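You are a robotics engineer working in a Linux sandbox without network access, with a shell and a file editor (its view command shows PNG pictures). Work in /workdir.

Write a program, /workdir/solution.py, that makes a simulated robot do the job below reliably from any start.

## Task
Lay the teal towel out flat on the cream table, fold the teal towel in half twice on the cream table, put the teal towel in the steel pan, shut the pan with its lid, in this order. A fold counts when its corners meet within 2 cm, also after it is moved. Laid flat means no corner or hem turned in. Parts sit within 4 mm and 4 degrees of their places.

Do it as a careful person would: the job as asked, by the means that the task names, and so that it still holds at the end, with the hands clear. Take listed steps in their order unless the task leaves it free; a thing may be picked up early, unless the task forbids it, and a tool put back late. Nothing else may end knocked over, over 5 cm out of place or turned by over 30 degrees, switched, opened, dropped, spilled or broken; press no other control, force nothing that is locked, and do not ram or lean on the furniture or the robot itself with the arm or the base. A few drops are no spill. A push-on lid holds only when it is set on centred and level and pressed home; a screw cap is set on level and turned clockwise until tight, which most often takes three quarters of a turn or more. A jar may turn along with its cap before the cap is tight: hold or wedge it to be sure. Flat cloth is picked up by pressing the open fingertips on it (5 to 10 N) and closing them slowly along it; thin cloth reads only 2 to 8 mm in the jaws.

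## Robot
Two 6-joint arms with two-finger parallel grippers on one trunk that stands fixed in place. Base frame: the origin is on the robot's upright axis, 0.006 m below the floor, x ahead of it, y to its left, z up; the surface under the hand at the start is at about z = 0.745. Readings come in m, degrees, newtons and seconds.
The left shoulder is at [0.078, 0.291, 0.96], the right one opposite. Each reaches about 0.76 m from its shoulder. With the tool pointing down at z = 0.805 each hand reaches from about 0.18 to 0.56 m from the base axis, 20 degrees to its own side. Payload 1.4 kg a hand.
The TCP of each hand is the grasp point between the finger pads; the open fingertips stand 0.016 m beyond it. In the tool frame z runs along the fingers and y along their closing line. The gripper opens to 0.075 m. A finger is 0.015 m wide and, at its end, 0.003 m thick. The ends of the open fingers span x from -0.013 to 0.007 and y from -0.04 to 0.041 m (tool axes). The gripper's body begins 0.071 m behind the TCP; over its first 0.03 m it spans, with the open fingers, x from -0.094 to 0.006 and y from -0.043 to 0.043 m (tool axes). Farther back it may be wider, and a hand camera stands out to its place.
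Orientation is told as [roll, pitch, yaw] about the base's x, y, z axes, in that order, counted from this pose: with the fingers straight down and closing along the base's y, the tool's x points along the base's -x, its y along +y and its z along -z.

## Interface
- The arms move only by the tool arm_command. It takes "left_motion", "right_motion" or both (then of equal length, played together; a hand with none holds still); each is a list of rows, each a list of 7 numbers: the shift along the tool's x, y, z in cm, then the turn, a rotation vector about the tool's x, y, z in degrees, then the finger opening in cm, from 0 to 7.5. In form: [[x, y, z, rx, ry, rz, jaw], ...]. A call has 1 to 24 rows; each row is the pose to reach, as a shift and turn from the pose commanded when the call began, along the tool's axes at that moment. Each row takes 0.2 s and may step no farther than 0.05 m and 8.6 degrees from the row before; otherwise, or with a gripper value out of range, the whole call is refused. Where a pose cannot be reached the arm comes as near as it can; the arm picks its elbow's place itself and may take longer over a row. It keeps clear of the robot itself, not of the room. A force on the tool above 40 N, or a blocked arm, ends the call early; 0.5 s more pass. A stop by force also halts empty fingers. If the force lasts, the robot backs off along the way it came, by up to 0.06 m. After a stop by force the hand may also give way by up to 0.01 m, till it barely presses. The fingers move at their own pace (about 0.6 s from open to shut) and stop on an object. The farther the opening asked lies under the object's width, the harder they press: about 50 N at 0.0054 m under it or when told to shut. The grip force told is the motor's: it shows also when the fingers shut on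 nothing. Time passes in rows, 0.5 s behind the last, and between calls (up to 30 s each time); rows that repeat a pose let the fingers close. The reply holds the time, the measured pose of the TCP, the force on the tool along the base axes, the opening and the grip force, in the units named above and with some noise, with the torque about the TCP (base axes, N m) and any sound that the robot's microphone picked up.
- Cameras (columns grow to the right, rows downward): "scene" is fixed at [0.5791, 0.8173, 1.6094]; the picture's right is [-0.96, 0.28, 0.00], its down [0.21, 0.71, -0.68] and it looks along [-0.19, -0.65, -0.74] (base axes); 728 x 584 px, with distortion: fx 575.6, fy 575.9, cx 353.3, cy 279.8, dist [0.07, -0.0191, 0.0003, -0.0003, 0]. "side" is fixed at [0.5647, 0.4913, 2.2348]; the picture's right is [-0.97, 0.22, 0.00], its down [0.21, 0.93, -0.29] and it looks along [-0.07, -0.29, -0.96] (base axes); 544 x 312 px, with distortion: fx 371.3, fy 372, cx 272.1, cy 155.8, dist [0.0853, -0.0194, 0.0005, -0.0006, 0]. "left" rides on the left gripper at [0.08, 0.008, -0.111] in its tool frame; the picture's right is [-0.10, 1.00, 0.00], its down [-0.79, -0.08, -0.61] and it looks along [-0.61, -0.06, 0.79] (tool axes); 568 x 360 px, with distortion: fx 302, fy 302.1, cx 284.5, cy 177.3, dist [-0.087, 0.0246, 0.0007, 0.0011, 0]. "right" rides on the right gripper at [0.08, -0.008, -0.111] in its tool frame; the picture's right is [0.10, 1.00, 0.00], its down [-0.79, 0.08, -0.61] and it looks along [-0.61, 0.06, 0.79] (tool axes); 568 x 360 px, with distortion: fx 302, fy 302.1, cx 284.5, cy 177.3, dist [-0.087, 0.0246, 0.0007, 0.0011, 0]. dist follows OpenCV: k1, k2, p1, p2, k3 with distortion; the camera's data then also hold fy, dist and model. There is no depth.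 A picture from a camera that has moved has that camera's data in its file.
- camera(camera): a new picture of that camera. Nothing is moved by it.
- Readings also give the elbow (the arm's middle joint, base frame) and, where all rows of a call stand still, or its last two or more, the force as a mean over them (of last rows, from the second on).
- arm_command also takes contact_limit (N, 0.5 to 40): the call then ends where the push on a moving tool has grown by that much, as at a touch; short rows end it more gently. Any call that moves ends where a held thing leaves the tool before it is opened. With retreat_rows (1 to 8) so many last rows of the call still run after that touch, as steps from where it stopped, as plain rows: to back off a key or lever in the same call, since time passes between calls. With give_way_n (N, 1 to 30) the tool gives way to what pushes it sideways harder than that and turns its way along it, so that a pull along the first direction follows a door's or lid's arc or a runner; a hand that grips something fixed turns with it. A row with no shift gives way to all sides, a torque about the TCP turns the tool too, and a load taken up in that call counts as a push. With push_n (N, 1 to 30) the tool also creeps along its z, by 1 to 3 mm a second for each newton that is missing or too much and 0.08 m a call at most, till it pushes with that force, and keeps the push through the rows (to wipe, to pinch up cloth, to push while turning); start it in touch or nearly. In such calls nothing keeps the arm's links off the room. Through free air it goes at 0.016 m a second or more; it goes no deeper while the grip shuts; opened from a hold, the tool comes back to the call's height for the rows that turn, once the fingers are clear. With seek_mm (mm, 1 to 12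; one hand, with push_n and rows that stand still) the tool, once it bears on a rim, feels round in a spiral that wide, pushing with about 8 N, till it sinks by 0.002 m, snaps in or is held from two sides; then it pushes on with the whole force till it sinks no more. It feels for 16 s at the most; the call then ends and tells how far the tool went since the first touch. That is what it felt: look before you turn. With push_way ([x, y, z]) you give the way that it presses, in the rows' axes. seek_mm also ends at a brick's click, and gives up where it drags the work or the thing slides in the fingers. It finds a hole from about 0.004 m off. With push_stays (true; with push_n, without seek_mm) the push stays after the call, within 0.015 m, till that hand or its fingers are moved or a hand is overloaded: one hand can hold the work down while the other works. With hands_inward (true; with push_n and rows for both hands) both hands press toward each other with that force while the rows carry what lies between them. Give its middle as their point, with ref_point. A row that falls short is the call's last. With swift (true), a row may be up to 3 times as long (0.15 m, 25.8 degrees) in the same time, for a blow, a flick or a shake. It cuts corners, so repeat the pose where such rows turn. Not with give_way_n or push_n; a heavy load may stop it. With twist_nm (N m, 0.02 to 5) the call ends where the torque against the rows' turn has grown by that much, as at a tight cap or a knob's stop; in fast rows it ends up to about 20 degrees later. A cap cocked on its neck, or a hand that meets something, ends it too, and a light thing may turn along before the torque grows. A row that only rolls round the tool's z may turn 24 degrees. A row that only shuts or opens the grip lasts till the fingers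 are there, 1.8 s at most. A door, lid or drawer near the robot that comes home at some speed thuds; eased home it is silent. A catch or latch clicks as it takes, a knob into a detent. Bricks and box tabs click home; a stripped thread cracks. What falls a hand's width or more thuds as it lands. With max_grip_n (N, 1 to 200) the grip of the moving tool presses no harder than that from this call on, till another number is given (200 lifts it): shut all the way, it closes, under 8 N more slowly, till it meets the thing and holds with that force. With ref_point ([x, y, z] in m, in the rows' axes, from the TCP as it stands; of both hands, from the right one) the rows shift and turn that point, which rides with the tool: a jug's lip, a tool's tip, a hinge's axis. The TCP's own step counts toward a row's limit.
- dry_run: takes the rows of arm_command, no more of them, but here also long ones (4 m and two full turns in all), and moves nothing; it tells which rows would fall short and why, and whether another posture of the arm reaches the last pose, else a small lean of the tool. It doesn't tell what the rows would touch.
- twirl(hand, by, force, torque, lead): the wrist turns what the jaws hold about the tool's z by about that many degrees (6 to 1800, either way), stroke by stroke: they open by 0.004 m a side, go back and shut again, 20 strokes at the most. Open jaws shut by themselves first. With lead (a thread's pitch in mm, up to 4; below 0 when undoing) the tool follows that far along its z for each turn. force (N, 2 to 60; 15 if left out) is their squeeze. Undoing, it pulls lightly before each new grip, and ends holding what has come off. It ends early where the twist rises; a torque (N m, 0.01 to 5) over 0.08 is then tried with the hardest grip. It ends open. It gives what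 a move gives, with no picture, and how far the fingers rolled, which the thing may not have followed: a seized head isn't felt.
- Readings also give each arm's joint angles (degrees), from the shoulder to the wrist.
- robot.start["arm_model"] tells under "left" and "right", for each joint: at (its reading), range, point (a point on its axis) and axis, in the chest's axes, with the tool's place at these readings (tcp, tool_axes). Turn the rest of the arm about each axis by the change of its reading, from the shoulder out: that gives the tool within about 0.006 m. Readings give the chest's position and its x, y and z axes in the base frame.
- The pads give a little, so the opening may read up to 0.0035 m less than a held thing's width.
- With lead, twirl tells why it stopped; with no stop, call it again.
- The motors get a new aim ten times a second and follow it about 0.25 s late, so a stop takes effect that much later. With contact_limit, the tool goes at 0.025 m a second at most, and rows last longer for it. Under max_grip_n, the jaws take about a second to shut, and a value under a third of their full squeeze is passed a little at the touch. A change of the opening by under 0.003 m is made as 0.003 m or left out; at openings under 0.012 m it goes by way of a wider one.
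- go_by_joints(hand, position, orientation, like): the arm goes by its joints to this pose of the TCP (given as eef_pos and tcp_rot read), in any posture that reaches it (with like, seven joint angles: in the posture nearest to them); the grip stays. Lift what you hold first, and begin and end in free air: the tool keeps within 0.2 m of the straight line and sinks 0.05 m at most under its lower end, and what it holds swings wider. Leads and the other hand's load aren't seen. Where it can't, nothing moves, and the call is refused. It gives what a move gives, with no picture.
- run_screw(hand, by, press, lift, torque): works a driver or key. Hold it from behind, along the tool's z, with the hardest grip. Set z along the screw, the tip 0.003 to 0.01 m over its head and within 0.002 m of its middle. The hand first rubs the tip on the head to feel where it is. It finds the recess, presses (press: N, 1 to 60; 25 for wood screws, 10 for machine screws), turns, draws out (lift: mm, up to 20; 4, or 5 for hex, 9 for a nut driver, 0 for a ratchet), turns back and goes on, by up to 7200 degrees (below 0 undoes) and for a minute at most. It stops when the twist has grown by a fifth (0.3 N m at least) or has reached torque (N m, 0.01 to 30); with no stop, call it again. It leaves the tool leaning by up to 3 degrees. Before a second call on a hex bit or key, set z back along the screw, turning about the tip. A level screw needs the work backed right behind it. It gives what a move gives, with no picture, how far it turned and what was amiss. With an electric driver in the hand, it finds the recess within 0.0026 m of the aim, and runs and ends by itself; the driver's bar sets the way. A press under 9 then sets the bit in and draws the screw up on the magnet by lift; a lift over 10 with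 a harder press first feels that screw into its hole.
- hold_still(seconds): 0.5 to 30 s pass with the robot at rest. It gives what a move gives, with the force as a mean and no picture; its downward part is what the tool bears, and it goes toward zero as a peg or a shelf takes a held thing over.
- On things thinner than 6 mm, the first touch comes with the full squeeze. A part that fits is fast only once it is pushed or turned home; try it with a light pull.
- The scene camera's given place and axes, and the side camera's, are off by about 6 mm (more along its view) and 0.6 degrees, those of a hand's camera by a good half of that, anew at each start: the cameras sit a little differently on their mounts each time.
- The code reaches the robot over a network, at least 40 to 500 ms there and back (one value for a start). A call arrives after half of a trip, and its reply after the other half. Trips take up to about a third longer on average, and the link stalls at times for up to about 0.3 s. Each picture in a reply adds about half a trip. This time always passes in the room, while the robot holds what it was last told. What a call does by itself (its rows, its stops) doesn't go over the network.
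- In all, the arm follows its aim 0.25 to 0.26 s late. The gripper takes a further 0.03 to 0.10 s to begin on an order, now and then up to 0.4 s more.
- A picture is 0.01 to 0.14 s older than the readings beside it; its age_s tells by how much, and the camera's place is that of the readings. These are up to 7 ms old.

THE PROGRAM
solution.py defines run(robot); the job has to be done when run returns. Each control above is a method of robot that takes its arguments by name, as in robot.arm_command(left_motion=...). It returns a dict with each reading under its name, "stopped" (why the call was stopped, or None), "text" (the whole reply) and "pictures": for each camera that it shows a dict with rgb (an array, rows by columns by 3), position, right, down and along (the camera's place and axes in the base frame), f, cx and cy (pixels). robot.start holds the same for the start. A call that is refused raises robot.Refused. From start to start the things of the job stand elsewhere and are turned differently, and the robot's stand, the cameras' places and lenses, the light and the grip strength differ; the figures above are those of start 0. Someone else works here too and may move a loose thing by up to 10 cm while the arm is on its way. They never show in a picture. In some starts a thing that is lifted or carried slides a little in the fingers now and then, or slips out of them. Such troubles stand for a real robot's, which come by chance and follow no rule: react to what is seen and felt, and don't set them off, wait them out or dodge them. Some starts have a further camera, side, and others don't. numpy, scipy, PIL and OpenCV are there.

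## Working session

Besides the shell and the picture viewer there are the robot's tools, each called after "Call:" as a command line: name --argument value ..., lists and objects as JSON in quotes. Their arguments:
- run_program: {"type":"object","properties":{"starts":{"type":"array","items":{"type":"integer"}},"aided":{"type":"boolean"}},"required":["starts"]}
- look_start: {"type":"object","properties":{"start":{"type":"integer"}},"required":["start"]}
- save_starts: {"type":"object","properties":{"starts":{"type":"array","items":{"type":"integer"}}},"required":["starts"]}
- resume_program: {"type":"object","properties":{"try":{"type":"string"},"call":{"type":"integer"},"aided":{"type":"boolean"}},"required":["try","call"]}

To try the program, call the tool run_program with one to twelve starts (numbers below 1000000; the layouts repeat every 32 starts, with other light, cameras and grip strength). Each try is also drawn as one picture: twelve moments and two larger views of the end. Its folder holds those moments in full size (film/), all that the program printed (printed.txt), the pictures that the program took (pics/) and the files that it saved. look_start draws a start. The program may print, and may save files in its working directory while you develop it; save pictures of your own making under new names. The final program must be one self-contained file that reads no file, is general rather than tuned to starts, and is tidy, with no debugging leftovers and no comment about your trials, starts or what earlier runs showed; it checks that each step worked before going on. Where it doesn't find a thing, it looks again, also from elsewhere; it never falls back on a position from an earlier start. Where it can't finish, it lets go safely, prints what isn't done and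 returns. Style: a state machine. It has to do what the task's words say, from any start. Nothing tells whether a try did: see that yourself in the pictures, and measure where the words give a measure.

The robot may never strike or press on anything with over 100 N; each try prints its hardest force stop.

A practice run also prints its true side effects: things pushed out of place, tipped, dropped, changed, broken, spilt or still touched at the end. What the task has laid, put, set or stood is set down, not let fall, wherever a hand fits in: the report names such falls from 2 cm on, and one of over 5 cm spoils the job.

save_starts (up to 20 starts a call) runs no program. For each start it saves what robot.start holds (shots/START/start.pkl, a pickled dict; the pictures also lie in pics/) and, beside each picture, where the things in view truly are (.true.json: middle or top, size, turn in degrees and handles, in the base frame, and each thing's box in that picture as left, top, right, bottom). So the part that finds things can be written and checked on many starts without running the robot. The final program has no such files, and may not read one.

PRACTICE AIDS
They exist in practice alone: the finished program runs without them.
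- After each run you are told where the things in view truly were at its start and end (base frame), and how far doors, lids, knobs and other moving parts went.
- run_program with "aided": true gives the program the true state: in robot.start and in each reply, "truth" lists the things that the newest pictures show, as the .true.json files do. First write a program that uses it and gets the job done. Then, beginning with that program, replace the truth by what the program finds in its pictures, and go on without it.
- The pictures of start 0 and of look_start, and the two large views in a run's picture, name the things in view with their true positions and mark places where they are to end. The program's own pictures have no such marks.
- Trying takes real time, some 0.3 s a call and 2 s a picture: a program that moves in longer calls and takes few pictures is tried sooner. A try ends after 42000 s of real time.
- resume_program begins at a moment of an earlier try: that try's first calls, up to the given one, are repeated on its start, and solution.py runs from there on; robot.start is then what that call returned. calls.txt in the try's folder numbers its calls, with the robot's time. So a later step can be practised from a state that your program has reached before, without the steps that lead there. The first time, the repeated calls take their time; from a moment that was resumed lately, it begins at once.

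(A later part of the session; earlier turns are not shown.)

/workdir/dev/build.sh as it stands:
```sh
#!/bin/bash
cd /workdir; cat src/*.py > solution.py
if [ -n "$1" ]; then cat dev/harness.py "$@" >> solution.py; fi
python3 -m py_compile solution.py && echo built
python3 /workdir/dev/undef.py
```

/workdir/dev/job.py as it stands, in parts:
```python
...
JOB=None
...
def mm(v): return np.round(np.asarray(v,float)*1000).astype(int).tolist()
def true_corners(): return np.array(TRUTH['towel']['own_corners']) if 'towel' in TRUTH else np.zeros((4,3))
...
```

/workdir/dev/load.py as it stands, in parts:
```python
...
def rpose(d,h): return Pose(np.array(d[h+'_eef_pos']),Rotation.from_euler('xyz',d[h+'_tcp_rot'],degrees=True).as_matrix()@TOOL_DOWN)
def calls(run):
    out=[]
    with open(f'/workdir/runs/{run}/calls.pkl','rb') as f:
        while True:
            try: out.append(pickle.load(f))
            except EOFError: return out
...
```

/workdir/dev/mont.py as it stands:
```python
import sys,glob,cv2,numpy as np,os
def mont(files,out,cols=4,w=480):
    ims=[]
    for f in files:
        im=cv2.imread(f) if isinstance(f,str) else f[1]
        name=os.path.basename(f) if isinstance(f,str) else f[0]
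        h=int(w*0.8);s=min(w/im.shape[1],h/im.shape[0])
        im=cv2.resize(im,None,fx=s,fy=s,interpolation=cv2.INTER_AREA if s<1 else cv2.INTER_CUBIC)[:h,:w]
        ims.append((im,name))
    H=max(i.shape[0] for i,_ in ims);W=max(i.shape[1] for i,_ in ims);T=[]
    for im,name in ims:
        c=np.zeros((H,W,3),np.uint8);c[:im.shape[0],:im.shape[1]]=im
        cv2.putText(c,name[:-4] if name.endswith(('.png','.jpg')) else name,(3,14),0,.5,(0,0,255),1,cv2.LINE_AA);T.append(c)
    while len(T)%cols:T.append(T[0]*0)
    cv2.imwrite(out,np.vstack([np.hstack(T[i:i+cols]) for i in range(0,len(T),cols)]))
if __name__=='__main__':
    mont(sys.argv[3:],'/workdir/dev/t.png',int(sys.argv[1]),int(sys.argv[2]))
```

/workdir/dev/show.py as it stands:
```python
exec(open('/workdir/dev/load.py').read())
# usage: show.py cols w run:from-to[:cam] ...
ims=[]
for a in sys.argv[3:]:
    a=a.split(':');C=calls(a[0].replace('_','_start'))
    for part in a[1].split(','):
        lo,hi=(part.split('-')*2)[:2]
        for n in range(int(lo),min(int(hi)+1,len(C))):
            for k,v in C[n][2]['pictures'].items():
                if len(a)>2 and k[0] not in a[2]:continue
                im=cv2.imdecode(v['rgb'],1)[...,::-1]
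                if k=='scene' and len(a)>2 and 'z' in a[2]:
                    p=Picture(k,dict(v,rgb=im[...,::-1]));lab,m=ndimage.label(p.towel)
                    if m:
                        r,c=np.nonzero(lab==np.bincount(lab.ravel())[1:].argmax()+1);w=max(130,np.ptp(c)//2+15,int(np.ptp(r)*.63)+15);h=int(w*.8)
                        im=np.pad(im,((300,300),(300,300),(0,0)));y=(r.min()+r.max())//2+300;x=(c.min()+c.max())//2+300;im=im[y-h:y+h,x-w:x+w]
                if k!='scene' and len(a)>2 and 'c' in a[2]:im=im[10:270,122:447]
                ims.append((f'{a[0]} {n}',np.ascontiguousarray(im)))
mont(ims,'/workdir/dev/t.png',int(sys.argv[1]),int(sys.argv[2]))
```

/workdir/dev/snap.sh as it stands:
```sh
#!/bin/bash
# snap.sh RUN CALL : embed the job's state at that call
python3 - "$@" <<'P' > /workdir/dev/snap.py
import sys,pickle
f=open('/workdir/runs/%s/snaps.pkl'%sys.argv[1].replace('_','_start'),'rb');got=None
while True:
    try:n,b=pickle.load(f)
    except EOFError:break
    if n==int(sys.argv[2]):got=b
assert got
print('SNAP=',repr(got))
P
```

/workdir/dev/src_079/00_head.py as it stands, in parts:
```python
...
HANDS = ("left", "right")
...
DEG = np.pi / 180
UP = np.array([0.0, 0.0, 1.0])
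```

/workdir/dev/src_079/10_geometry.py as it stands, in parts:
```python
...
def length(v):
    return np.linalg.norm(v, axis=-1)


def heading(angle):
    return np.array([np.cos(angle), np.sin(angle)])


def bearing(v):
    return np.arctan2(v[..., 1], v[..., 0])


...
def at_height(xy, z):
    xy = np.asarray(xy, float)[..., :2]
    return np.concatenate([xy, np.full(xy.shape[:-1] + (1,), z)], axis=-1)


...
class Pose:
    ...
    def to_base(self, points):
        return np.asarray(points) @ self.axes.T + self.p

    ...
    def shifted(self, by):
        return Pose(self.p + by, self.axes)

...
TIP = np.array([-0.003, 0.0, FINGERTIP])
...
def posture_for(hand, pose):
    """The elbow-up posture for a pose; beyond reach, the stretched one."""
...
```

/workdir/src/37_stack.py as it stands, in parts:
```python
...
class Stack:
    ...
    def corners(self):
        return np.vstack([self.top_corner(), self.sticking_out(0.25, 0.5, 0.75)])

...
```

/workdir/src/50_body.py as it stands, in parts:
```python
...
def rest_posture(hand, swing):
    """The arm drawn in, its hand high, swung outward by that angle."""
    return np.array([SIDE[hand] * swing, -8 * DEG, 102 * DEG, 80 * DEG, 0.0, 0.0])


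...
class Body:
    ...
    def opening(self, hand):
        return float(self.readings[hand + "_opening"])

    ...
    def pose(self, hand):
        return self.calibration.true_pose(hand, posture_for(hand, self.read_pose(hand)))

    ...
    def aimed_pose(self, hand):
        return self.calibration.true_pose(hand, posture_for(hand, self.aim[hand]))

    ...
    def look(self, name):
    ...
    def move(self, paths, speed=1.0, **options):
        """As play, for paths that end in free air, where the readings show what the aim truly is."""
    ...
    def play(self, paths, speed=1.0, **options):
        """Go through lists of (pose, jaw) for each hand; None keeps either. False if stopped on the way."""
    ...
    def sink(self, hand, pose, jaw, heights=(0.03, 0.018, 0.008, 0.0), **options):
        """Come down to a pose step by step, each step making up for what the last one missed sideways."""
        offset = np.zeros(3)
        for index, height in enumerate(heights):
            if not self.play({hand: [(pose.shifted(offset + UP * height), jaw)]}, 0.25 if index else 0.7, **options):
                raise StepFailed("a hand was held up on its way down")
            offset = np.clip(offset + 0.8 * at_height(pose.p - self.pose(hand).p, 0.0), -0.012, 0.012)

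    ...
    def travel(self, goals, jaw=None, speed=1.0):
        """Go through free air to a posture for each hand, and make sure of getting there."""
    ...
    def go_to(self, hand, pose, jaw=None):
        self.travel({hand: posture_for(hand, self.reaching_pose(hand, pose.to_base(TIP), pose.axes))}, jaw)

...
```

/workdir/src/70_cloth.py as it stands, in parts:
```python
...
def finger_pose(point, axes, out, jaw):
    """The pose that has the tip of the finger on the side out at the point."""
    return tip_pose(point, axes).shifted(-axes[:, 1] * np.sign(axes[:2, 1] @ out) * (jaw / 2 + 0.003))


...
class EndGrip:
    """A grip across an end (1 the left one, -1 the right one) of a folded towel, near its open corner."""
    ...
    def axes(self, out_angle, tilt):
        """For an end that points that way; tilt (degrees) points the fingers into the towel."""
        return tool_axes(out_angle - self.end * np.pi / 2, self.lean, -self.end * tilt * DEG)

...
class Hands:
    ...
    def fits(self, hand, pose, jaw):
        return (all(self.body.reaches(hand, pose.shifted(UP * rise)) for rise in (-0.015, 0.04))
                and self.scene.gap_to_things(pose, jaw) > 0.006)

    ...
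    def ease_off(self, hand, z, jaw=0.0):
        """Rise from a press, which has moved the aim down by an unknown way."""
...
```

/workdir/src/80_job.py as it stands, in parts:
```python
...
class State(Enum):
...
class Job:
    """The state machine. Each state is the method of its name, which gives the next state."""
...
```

```bash
cd /workdir; cat dev/exp_p.py | cut -c1-260; cat dev/exp_t.py | cut -c1-260;  cat dev/exp_h.py | cut -c1-260
```

```text
def tr(tag,out,org):
    b=JOB.body;z=JOB.scene.table_z;c=(true_corners()-UP*z)[JOB.order];p=b.pose('right');f=p.to_base(TIP)+p.axes[:,1]*np.sign(p.axes[:2,1]@out)*b.opening('right')/2-UP*z
    g=lambda v:'%3d,%3d,%3d'%tuple(mm([(v[:2]-org)@leftward(out),-(v[:2]-org)@out,v[2]]))
    print(f"~{ROBOT.n:3d} {tag:8s} o{b.opening('right')*1000:4.1f} F {g(f)} |",' '.join(g(v) for v in c),'G',mm(length(c[:,None,:2]-c[:,:2]).max()))
def begin(self):
    global b,H,z,out,ang
    b,H,z=self.body,self.hands,self.scene.table_z;out=-self.shape.along;ang=bearing(out);self.order=np.argsort(self.z4)
    b.travel({'left':rest_posture('left',30*DEG)})
def find_edge(self,fc,corner):
    g=EndGrip('right',0,fc);inward=-leftward(out)
    o=H.hover('right',tip_pose(at_height(corner+inward*fc,z),g.axes(ang,0)),.02)
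    corner=o.corner(out-inward,corner);return g,corner,o.edge(out,corner+inward*fc)
def FP(g,edge,inside,h,tilt,jaw): return finger_pose(at_height(edge-out*inside,z+h),g.axes(ang,tilt),out,jaw),jaw
def touch(g,edge,inside,tilt,jaw,force):
    p,_=FP(g,edge,inside,0,tilt,jaw);push={'push_n':force,'push_way':(-p.axes[2]).tolist(),'max_grip_n':40}
    b.go_to('right',p.shifted(UP*.04),jaw);b.sink('right',p,jaw,(.025,.016,.008,0.));b.play({'right':[(None,jaw)]*4},**push);return push
MAX_T=2500;STOP_AT=('recover','fetch_lid','inspect')
def _stow(self):
    begin(self);g,corner,edge=find_edge(self,X['fc'],self.shape.corners[1,-1]);I,J=X['inset'],X['jaw'];T=X.get('tilt',0)
    push=touch(g,edge,I,T,J,X.get('force',8));tr('touch',out,edge)
    s0=X.get('slide',.5)
    b.play({'right':[FP(g,edge,I+s0*J*s,0,T,J*(1-s)) for s in np.arange(1,5)/8]},**push);tr('half',out,edge)
    b.play({'right':[FP(g,edge,I+s0*J*s,0,T,J*(1-s)) for s in np.arange(5,9)/8]},**push);b.look('right');tr('shut',out,edge)
    H.ease_off('right',z+.045);0
    start=b.tip('right')[:2];edge=edge+[.03,-.04];spot=edge-out*(I+J);over=(spot-.08*out,.24,ang,0)
    H.carry_end(g,[(start,.03,ang,T),(start-.01*out,.12,ang,0),over],.5);b.look('right');tr('hang',out,b.tip('right')[:2])
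    L=.222-I-J+.02;ov=X.get('over',.012);lt=X.get('lt',0)
    low=(spot+out*ov,.05,ang,lt)
    H.carry_end(g,[over,(spot-out*(L-.03),L+.015,ang,0),(spot-out*(L-.03)*.65,.85*L,ang,0),(spot-out*(L-.03)*.2,.55*L,ang,lt/2),low],.5);b.look('right');tr('low',out,edge)
    m=(spot+out*ov*.4,.028,ang,lt);H.carry_end(g,[low,m],.2);b.look('right');tr('mid',out,edge)
    m2=(spot,.014,ang,lt);H.carry_end(g,[m,m2],.2);b.look('right');tr('mid2',out,edge)
    b.play({'right':[FP(g,edge,I+J,.008,T,0)]},.2);b.look('right');tr('down',out,edge)
    push['push_n']=X.get('f2',4)
    b.play({'right':[(None,0)]*4},**push);tr('pressed',out,edge)
    b.play({'right':[FP(g,edge,I+J*(1-s),.008,T,max(J*s,.012)) for s in np.arange(1,5)/8]},**push);tr('half',out,edge)
    b.play({'right':[FP(g,edge,I+J*(1-s),.008,T,J*s) for s in np.arange(5,9)/8]+[FP(g,edge,I-.012,.008,T,J)]},**push);b.look('right');tr('open',out,edge)
    b.aim['right']=Pose(at_height(b.aim['right'].p,b.read_pose('right').p[2]-.015),b.aim['right'].axes)
    b.move({'right':[FP(g,edge,I,.1,0,.075)]},.4);b.look('right');tr('after',out,edge)
    return State.INSPECT
Job.stow=_stow
def tw(tag,u):
    b=JOB.body;z=JOB.scene.table_z;b.look('right');c=(true_corners()-UP*z)[JOB.order];org=b.tip('right')-UP*z
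    g=lambda v:'%3d,%3d,%3d'%tuple(mm([(v-org)[:2]@leftward(u),-(v-org)[:2]@u,v[2]-org[2]]))
    print(f"~{ROBOT.n:3d} {tag:6s} o{b.opening('right')*1000:4.1f} z{org[2]*1000:3.0f} |",' '.join(g(v) for v in c),'G',mm(length(c[:,None,:2]-c[:,:2]).max()))
def _stow(self):
    begin(self);u=out;corner=self.shape.corners[1,-1];centre=self.site.p[:2]+[-.045,0];a=self.site.yaw-np.pi/2;w=heading(a)
    for x in X.get('seq',[{}]):
        Y=dict(X,**x);ang=bearing(u);g=EndGrip('right',0,Y['fc']);EndGrip.TILT=T=Y['tilt'];EndGrip.DEPTH=Y['depth']
        tw('before',u);H.take_end(g,corner,u,4);tw('up',u);s=b.tip('right')[:2];d=heading(a+20*DEG);aa=a+Y.get('psi',17)*DEG;E=Y.get('E',20)
        steps=[(centre+d*k,h,aa,t) for k,h,t in ((-.05,.32,0),(-.135,.235,0),(-.08,.175,0),(.025,.09,E/2),(.085,Y.get('h',.03),E))]
        H.carry_end(g,[(s,.025,ang,T),(s-.02*u,.12,ang,.7*T),(s-.02*u,.3,ang,12),steps[0]],.5);tw('hang',w)
        H.carry_end(g,steps,.5);tw('down',w);pose=b.aimed_pose('right');v=heading(aa)
        b.move({'right':[(pose.shifted(at_height(k*v,up)),.04) for k,up in ((0,0),(.012,0),(.024,.012),(.03,.06))]},.25)
        H.carry({'right':[b.tip('right')+UP*.04]})
        S=Shape(self.outline([self.scene.view('right',centre,.36)],2*CLOTH,True),a+np.pi/2);print('~ w',mm(S.widths),'l',mm(S.lengths),'yaw',round((S.yaw-a)/DEG-90),'off',mm(S.centre-centre),truth_line())
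        u=-S.along;corner=S.corners[1,-1]
    return State.INSPECT
Job.stow=_stow
```

```bash
cd /workdir; python3 - <<'E'
exec(open('/workdir/dev/load.py').read())
# largest tilt ever used in a push_n call with a wide jaw
out=[]
for d in sorted(glob.glob('/workdir/runs/0[2-7]*')):
    run=os.path.basename(d)
    if not os.path.exists(d+'/calls.pkl') or os.path.getsize(d+'/calls.pkl')>6e7: continue
    T=[]
    for n,kw,r in calls(run):
        if 'push_n' in kw:
            for h in HANDS:
                if h+'_motion' in kw: T.append(np.arccos(-rpose(r,h).axes[2,2])/DEG)
    if T and max(T)>38: out.append(f"{run}:{max(T):.0f}")
print(*out)
E
```

```text
024_start16:44 026_start16:50 030_start16:50 032_start16:50 036_start0:45 039_start5:41 046_start19:47 046_start29:42 057_start11:45 071_start24:57 072_start11:48 073_start18:42 074_start31:47 079_start3:40
```

```bash
cd /workdir; cat > dev/x_lib.py <<'E'
MAX_T=9000;STOP_AT=('recover','fetch_lid','inspect')
def begin(self):
    global b,H,z,out,inw,org,e
    b,H,z,e=self.body,self.hands,self.scene.table_z,self.end;out=e*self.shape.along;inw=-self.shape.across;org=self.shape.corners[1,e]
    b.travel({'left':rest_posture('left',30*DEG)});b.look('scene');self.order=np.argsort(true_corners()[:,2])
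def tr(tag,look=None):
    if look: b.look(look)
    c=(true_corners()-UP*z)[JOB.order];p=b.pose('right');f=p.to_base(TIP)-p.axes[:,1]*np.sign(p.axes[2,1])*b.opening('right')/2-UP*z
    g=lambda v:'%d,%d,%d'%tuple(mm([(v[:2]-org)@inw,-(v[:2]-org)@out,v[2]]))
    print(f"~{ROBOT.n} {tag} o{b.opening('right')*1000:.1f} F {g(f)} |",' '.join(g(v) for v in c),'G',mm(length(c[:,None,:2]-c[:,:2]).max()))
def FP(lat,inside,h,tilt,jaw,lean=0,phi=0):
    u=heading(bearing(out)+e*phi*DEG);ax=EndGrip('right',e,4,lean*DEG).axes(bearing(u),tilt)
    return finger_pose(at_height(org+inw*lat-out*inside,z+h),ax,u,jaw),jaw
def touch(row,force):
    p,jaw=row;push={'push_n':force,'push_way':(-p.axes[2]).tolist(),'max_grip_n':40}
    assert H.fits('right',p,jaw),posture_for('right',p)/DEG
    b.go_to('right',p.shifted(UP*.12),jaw);b.go_to('right',p.shifted(UP*.04),jaw);b.sink('right',p,jaw,(.025,.016,.008,0.));b.play({'right':[(None,jaw)]*4},**push);return push,b.aimed_pose('right').p-p.p
def slide(rows,push,off,speed=.2): b.play({'right':[(p.shifted(off),j) for p,j in rows]},speed,**push)
E
cat > dev/x1.py <<'E'
def _stow(self):
    begin(self);tr('start');T=62;J=.075
    push,off=touch(FP(.03,-.02,0,T,J),3);tr('touch','right')
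    for s in (0,.012,.024,.036): slide([FP(.03,s,0,T,J)],push,off);tr('in','right')
    H.ease_off('right',b.pose('right').p[2]+.008,J);tr('eased')
    b.move({'right':[FP(.03,.036,.008+.02*s,T,J*(1-s)) for s in np.arange(1,9)/8]},max_grip_n=40);tr('shut','right')
    b.move({'right':[FP(.03,.036,.06,T,0)]},.3);tr('up','right')
    b.move({'right':[FP(.03,.036,.028,T,0)]+[FP(.03,.036,.008+.02*s,T,J*(1-s)) for s in (.66,.33,0)]+[FP(.03,-.02,.008,T,J),FP(.03,-.02,.1,T,J)]},.3);tr('off','right')
    return State.INSPECT
Job.stow=_stow
E
cat > dev/q.sh <<'E'
#!/bin/bash
# print the trace lines of the newest run; montage of its right-hand pictures
cd /workdir; d=$(ls -dt runs/*_start* | head -1); grep "^~\|STOP\|FAILED\|Error\|^real" $d/log.txt | cut -c1-200; r=$(basename $d | sed 's/start//'); [ -n "$1" ] && python3 dev/show.py ${2:-6} ${3:-266} $r:1-400:$1
E
chmod +x dev/q.sh; dev/snap.sh 082_8 244; dev/build.sh dev/snap.py dev/job.py dev/x_lib.py dev/x1.py
```

```text
built
undefined set() set() unused set()
```

Call:
resume_program --try "082_start8" --call 244 --aided true

```text
start 8: the program ran to its end; ended at 455 s after 26 calls; force stops 0; side effects: none; picture: runs/083_start8/film.png
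truly, at the start (base frame, m): teal towel middle [0.359, 0.004, 0.754], its own corners [[0.449, 0.057, 0.735], [0.354, -0.08, 0.734], [0.424, -0.041, 0.757], [0.253, 0.111, 0.734]], 25% lying open; cream table top [0.524, 0.01, 0.731], turned -84.0 degrees; steel pan top [0.532, -0.296, 0.735], turned 1.0 degrees; steel pan middle [0.532, -0.296, 0.761], turned 1.0 degrees; clear pan lid middle [0.536, 0.352, 0.751], turned 111.0 degrees
truly, at the end (base frame, m): teal towel middle [0.404, 0.19, 0.742], its own corners [[0.476, 0.078, 0.74], [0.477, 0.088, 0.736], [0.462, 0.101, 0.734], [0.478, 0.093, 0.755]], 27% lying open; cream table top [0.524, 0.01, 0.731], turned -84.0 degrees; steel pan top [0.532, -0.296, 0.735], turned 1.0 degrees; steel pan middle [0.532, -0.296, 0.761], turned 1.0 degrees; clear pan lid middle [0.401, 0.514, 0.751], turned 96.0 degrees
```

```bash
cd /workdir; dev/q.sh rc 4 330
```

```text
~3 start o74.9 F -46,-65,125 | 0,11,4 -5,10,9 -1,-2,14 0,13,26 G 15
~11 touch o74.9 F 30,-17,5 | 0,11,4 -5,10,9 -1,-2,14 0,13,26 G 15
~13 in o74.9 F 22,-5,5 | 0,11,4 -5,10,9 -1,-2,14 0,13,26 G 15
~15 in o74.9 F 19,8,5 | -1,11,4 -5,10,10 -1,-2,14 0,13,26 G 15
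~17 in o74.9 F 17,20,5 | -1,20,4 -6,16,9 -4,5,14 -2,17,26 G 15
~19 in o74.9 F 15,31,5 | -2,31,4 -9,25,9 -10,12,16 -7,25,27 G 20
~20 eased o74.9 F 15,28,6 | 0,30,4 -8,22,9 -8,9,17 -6,23,27 G 22
~22 shut o10.1 F 31,36,27 | 14,34,24 -3,21,33 -5,10,42 -5,23,42 G 31
~24 up o7.9 F 31,36,56 | 14,34,50 -2,21,62 -4,10,71 -4,22,70 G 30
~26 off o74.9 F 31,-19,98 | 4,23,4 -12,10,6 -11,0,10 -12,15,25 G 27
real 43 cpu 1
```

View /workdir/dev/t.png

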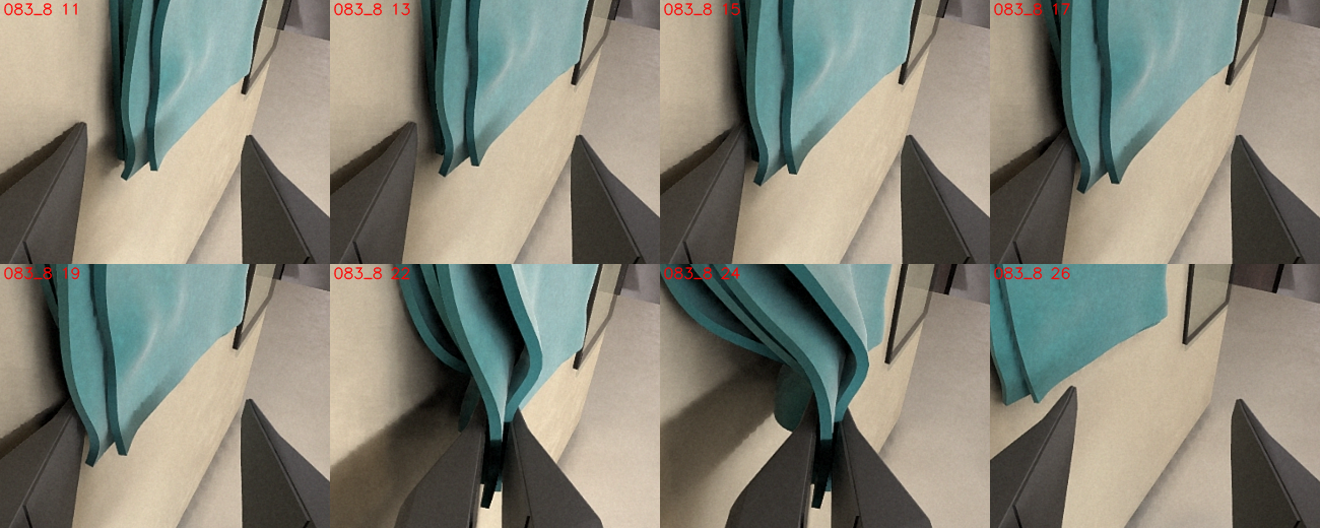

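```bash
cd /workdir; cat > dev/x1.py <<'E'
def _stow(self):
    begin(self);tr('start');T=55;J=.075;P=35
    push,off=touch(FP(.175,.012,0,T,J,0,P),4);tr('touch','right')
    for lat,s in ((.14,.028),(.12,.036),(.095,.04),(.07,.04),(.05,.04),(.035,.04)): slide([FP(lat,s,0,T,J,0,P)],push,off,.1);tr('in','right')
    H.ease_off('right',b.pose('right').p[2]+.008,J);tr('eased')
    b.move({'right':[FP(.025,.036,.008+.01*s,T,J*(1-s),0,P) for s in np.arange(1,9)/8]},max_grip_n=40);tr('shut','right')
    b.move({'right':[FP(.025,.036,.06,T,0,0,P)]},.3);tr('up','right')
    b.move({'right':[FP(.025,.036,.028,T,0,0,P)]+[FP(.025,.036,.008+.02*s,T,J*(1-s),0,P) for s in (.66,.33,0)]+[FP(.025,-.02,.008,T,J,0,P),FP(.025,-.02,.1,T,J,0,P)]},.3);tr('off','right')
    return State.INSPECT
Job.stow=_stow
E
dev/build.sh dev/snap.py dev/job.py dev/x_lib.py dev/x1.py >/dev/null
```

```text
(no output)
```

Call:
resume_program --try "082_start8" --call 244 --aided true

```text
start 8: the program ran to its end; ended at 429 s after 3 calls; force stops 0; side effects: none; picture: runs/084_start8/film.png
truly, at the start (base frame, m): teal towel middle [0.359, 0.004, 0.754], its own corners [[0.449, 0.057, 0.735], [0.354, -0.08, 0.734], [0.424, -0.041, 0.757], [0.253, 0.111, 0.734]], 25% lying open; cream table top [0.524, 0.01, 0.731], turned -84.0 degrees; steel pan top [0.532, -0.296, 0.735], turned 1.0 degrees; steel pan middle [0.532, -0.296, 0.761], turned 1.0 degrees; clear pan lid middle [0.536, 0.352, 0.751], turned 111.0 degrees
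truly, at the end (base frame, m): teal towel middle [0.402, 0.192, 0.742], its own corners [[0.466, 0.076, 0.744], [0.47, 0.088, 0.739], [0.465, 0.089, 0.734], [0.465, 0.091, 0.756]], 27% lying open; cream table top [0.524, 0.01, 0.731], turned -84.0 degrees; steel pan top [0.532, -0.296, 0.735], turned 1.0 degrees; steel pan middle [0.532, -0.296, 0.761], turned 1.0 degrees; clear pan lid middle [0.401, 0.514, 0.751], turned 96.0 degrees
touch(FP(.175,.012,0,T,J,0,P),4);tr('touch','right')
             ~~~~~^^^^^^^^^^^^^^^^^^^^^^^^^^^
  File "solution.py", line 2554, in touch
    assert H.fits('right',p,jaw),posture_for('right',p)/DEG
           ~~~~~~^^^^^^^^^^^^^^^
AssertionError: [ 55.745  43.13  134.64  -52.724  -2.742  91.922]
```

```bash
cd /workdir; dev/q.sh rc 5 280
```

```text
~3 start o74.9 F -46,-65,125 | 0,11,4 -5,10,9 -1,-2,14 0,13,26 G 15
AssertionError: [ 55.745  43.13  134.64  -52.724  -2.742  91.922]
real 2 cpu 0Traceback (most recent call last):
  File "/workdir/dev/show.py", line 19, in <module>
    mont(ims,'/workdir/dev/t.png',int(sys.argv[1]),int(sys.argv[2]))
    ~~~~^^^^^^^^^^^^^^^^^^^^^^^^^^^^^^^^^^^^^^^^^^^^^^^^^^^^^^^^^^^^
  File "/workdir/dev/mont.py", line 10, in mont
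    H=max(i.shape[0] for i,_ in ims);W=max(i.shape[1] for i,_ in ims);T=[]
ValueError: max() iterable argument is empty
```

View /workdir/dev/t.png

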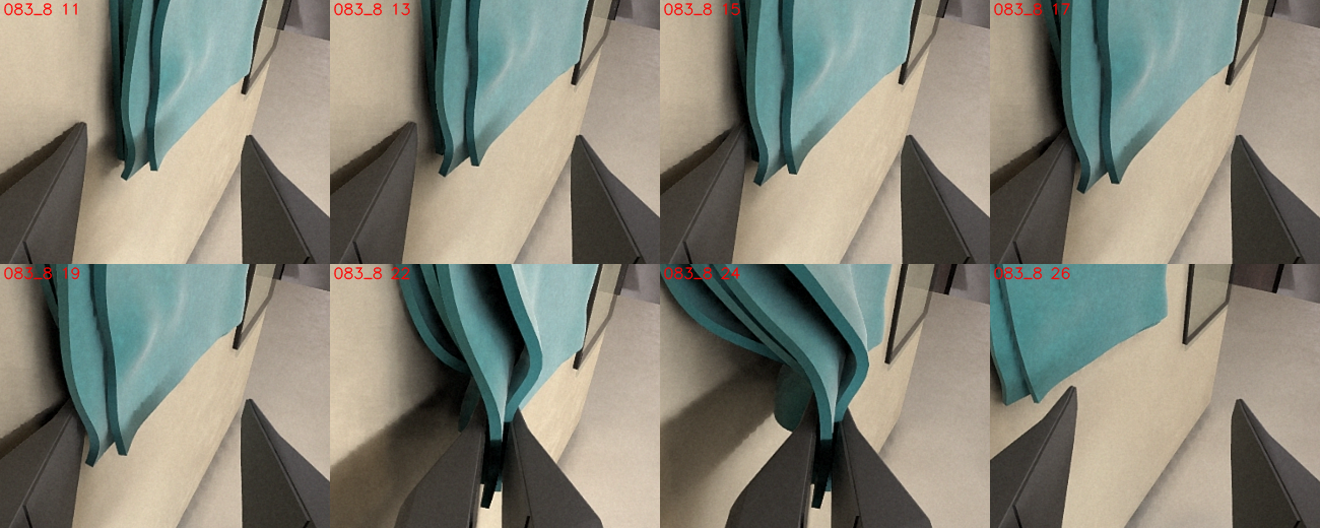

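```bash
cd /workdir; ls; wc -l src/*.py
```

```text
__pycache__
dev
pics
runs
shots
solution.py
src
start0
    24 src/00_head.py
   198 src/10_geometry.py
    94 src/20_camera.py
   208 src/30_rigid.py
    62 src/32_table.py
   119 src/35_outline.py
    52 src/37_stack.py
    90 src/40_calibration.py
   236 src/50_body.py
   220 src/60_world.py
   263 src/70_cloth.py
   288 src/75_lid.py
   553 src/80_job.py
  2407 total
```

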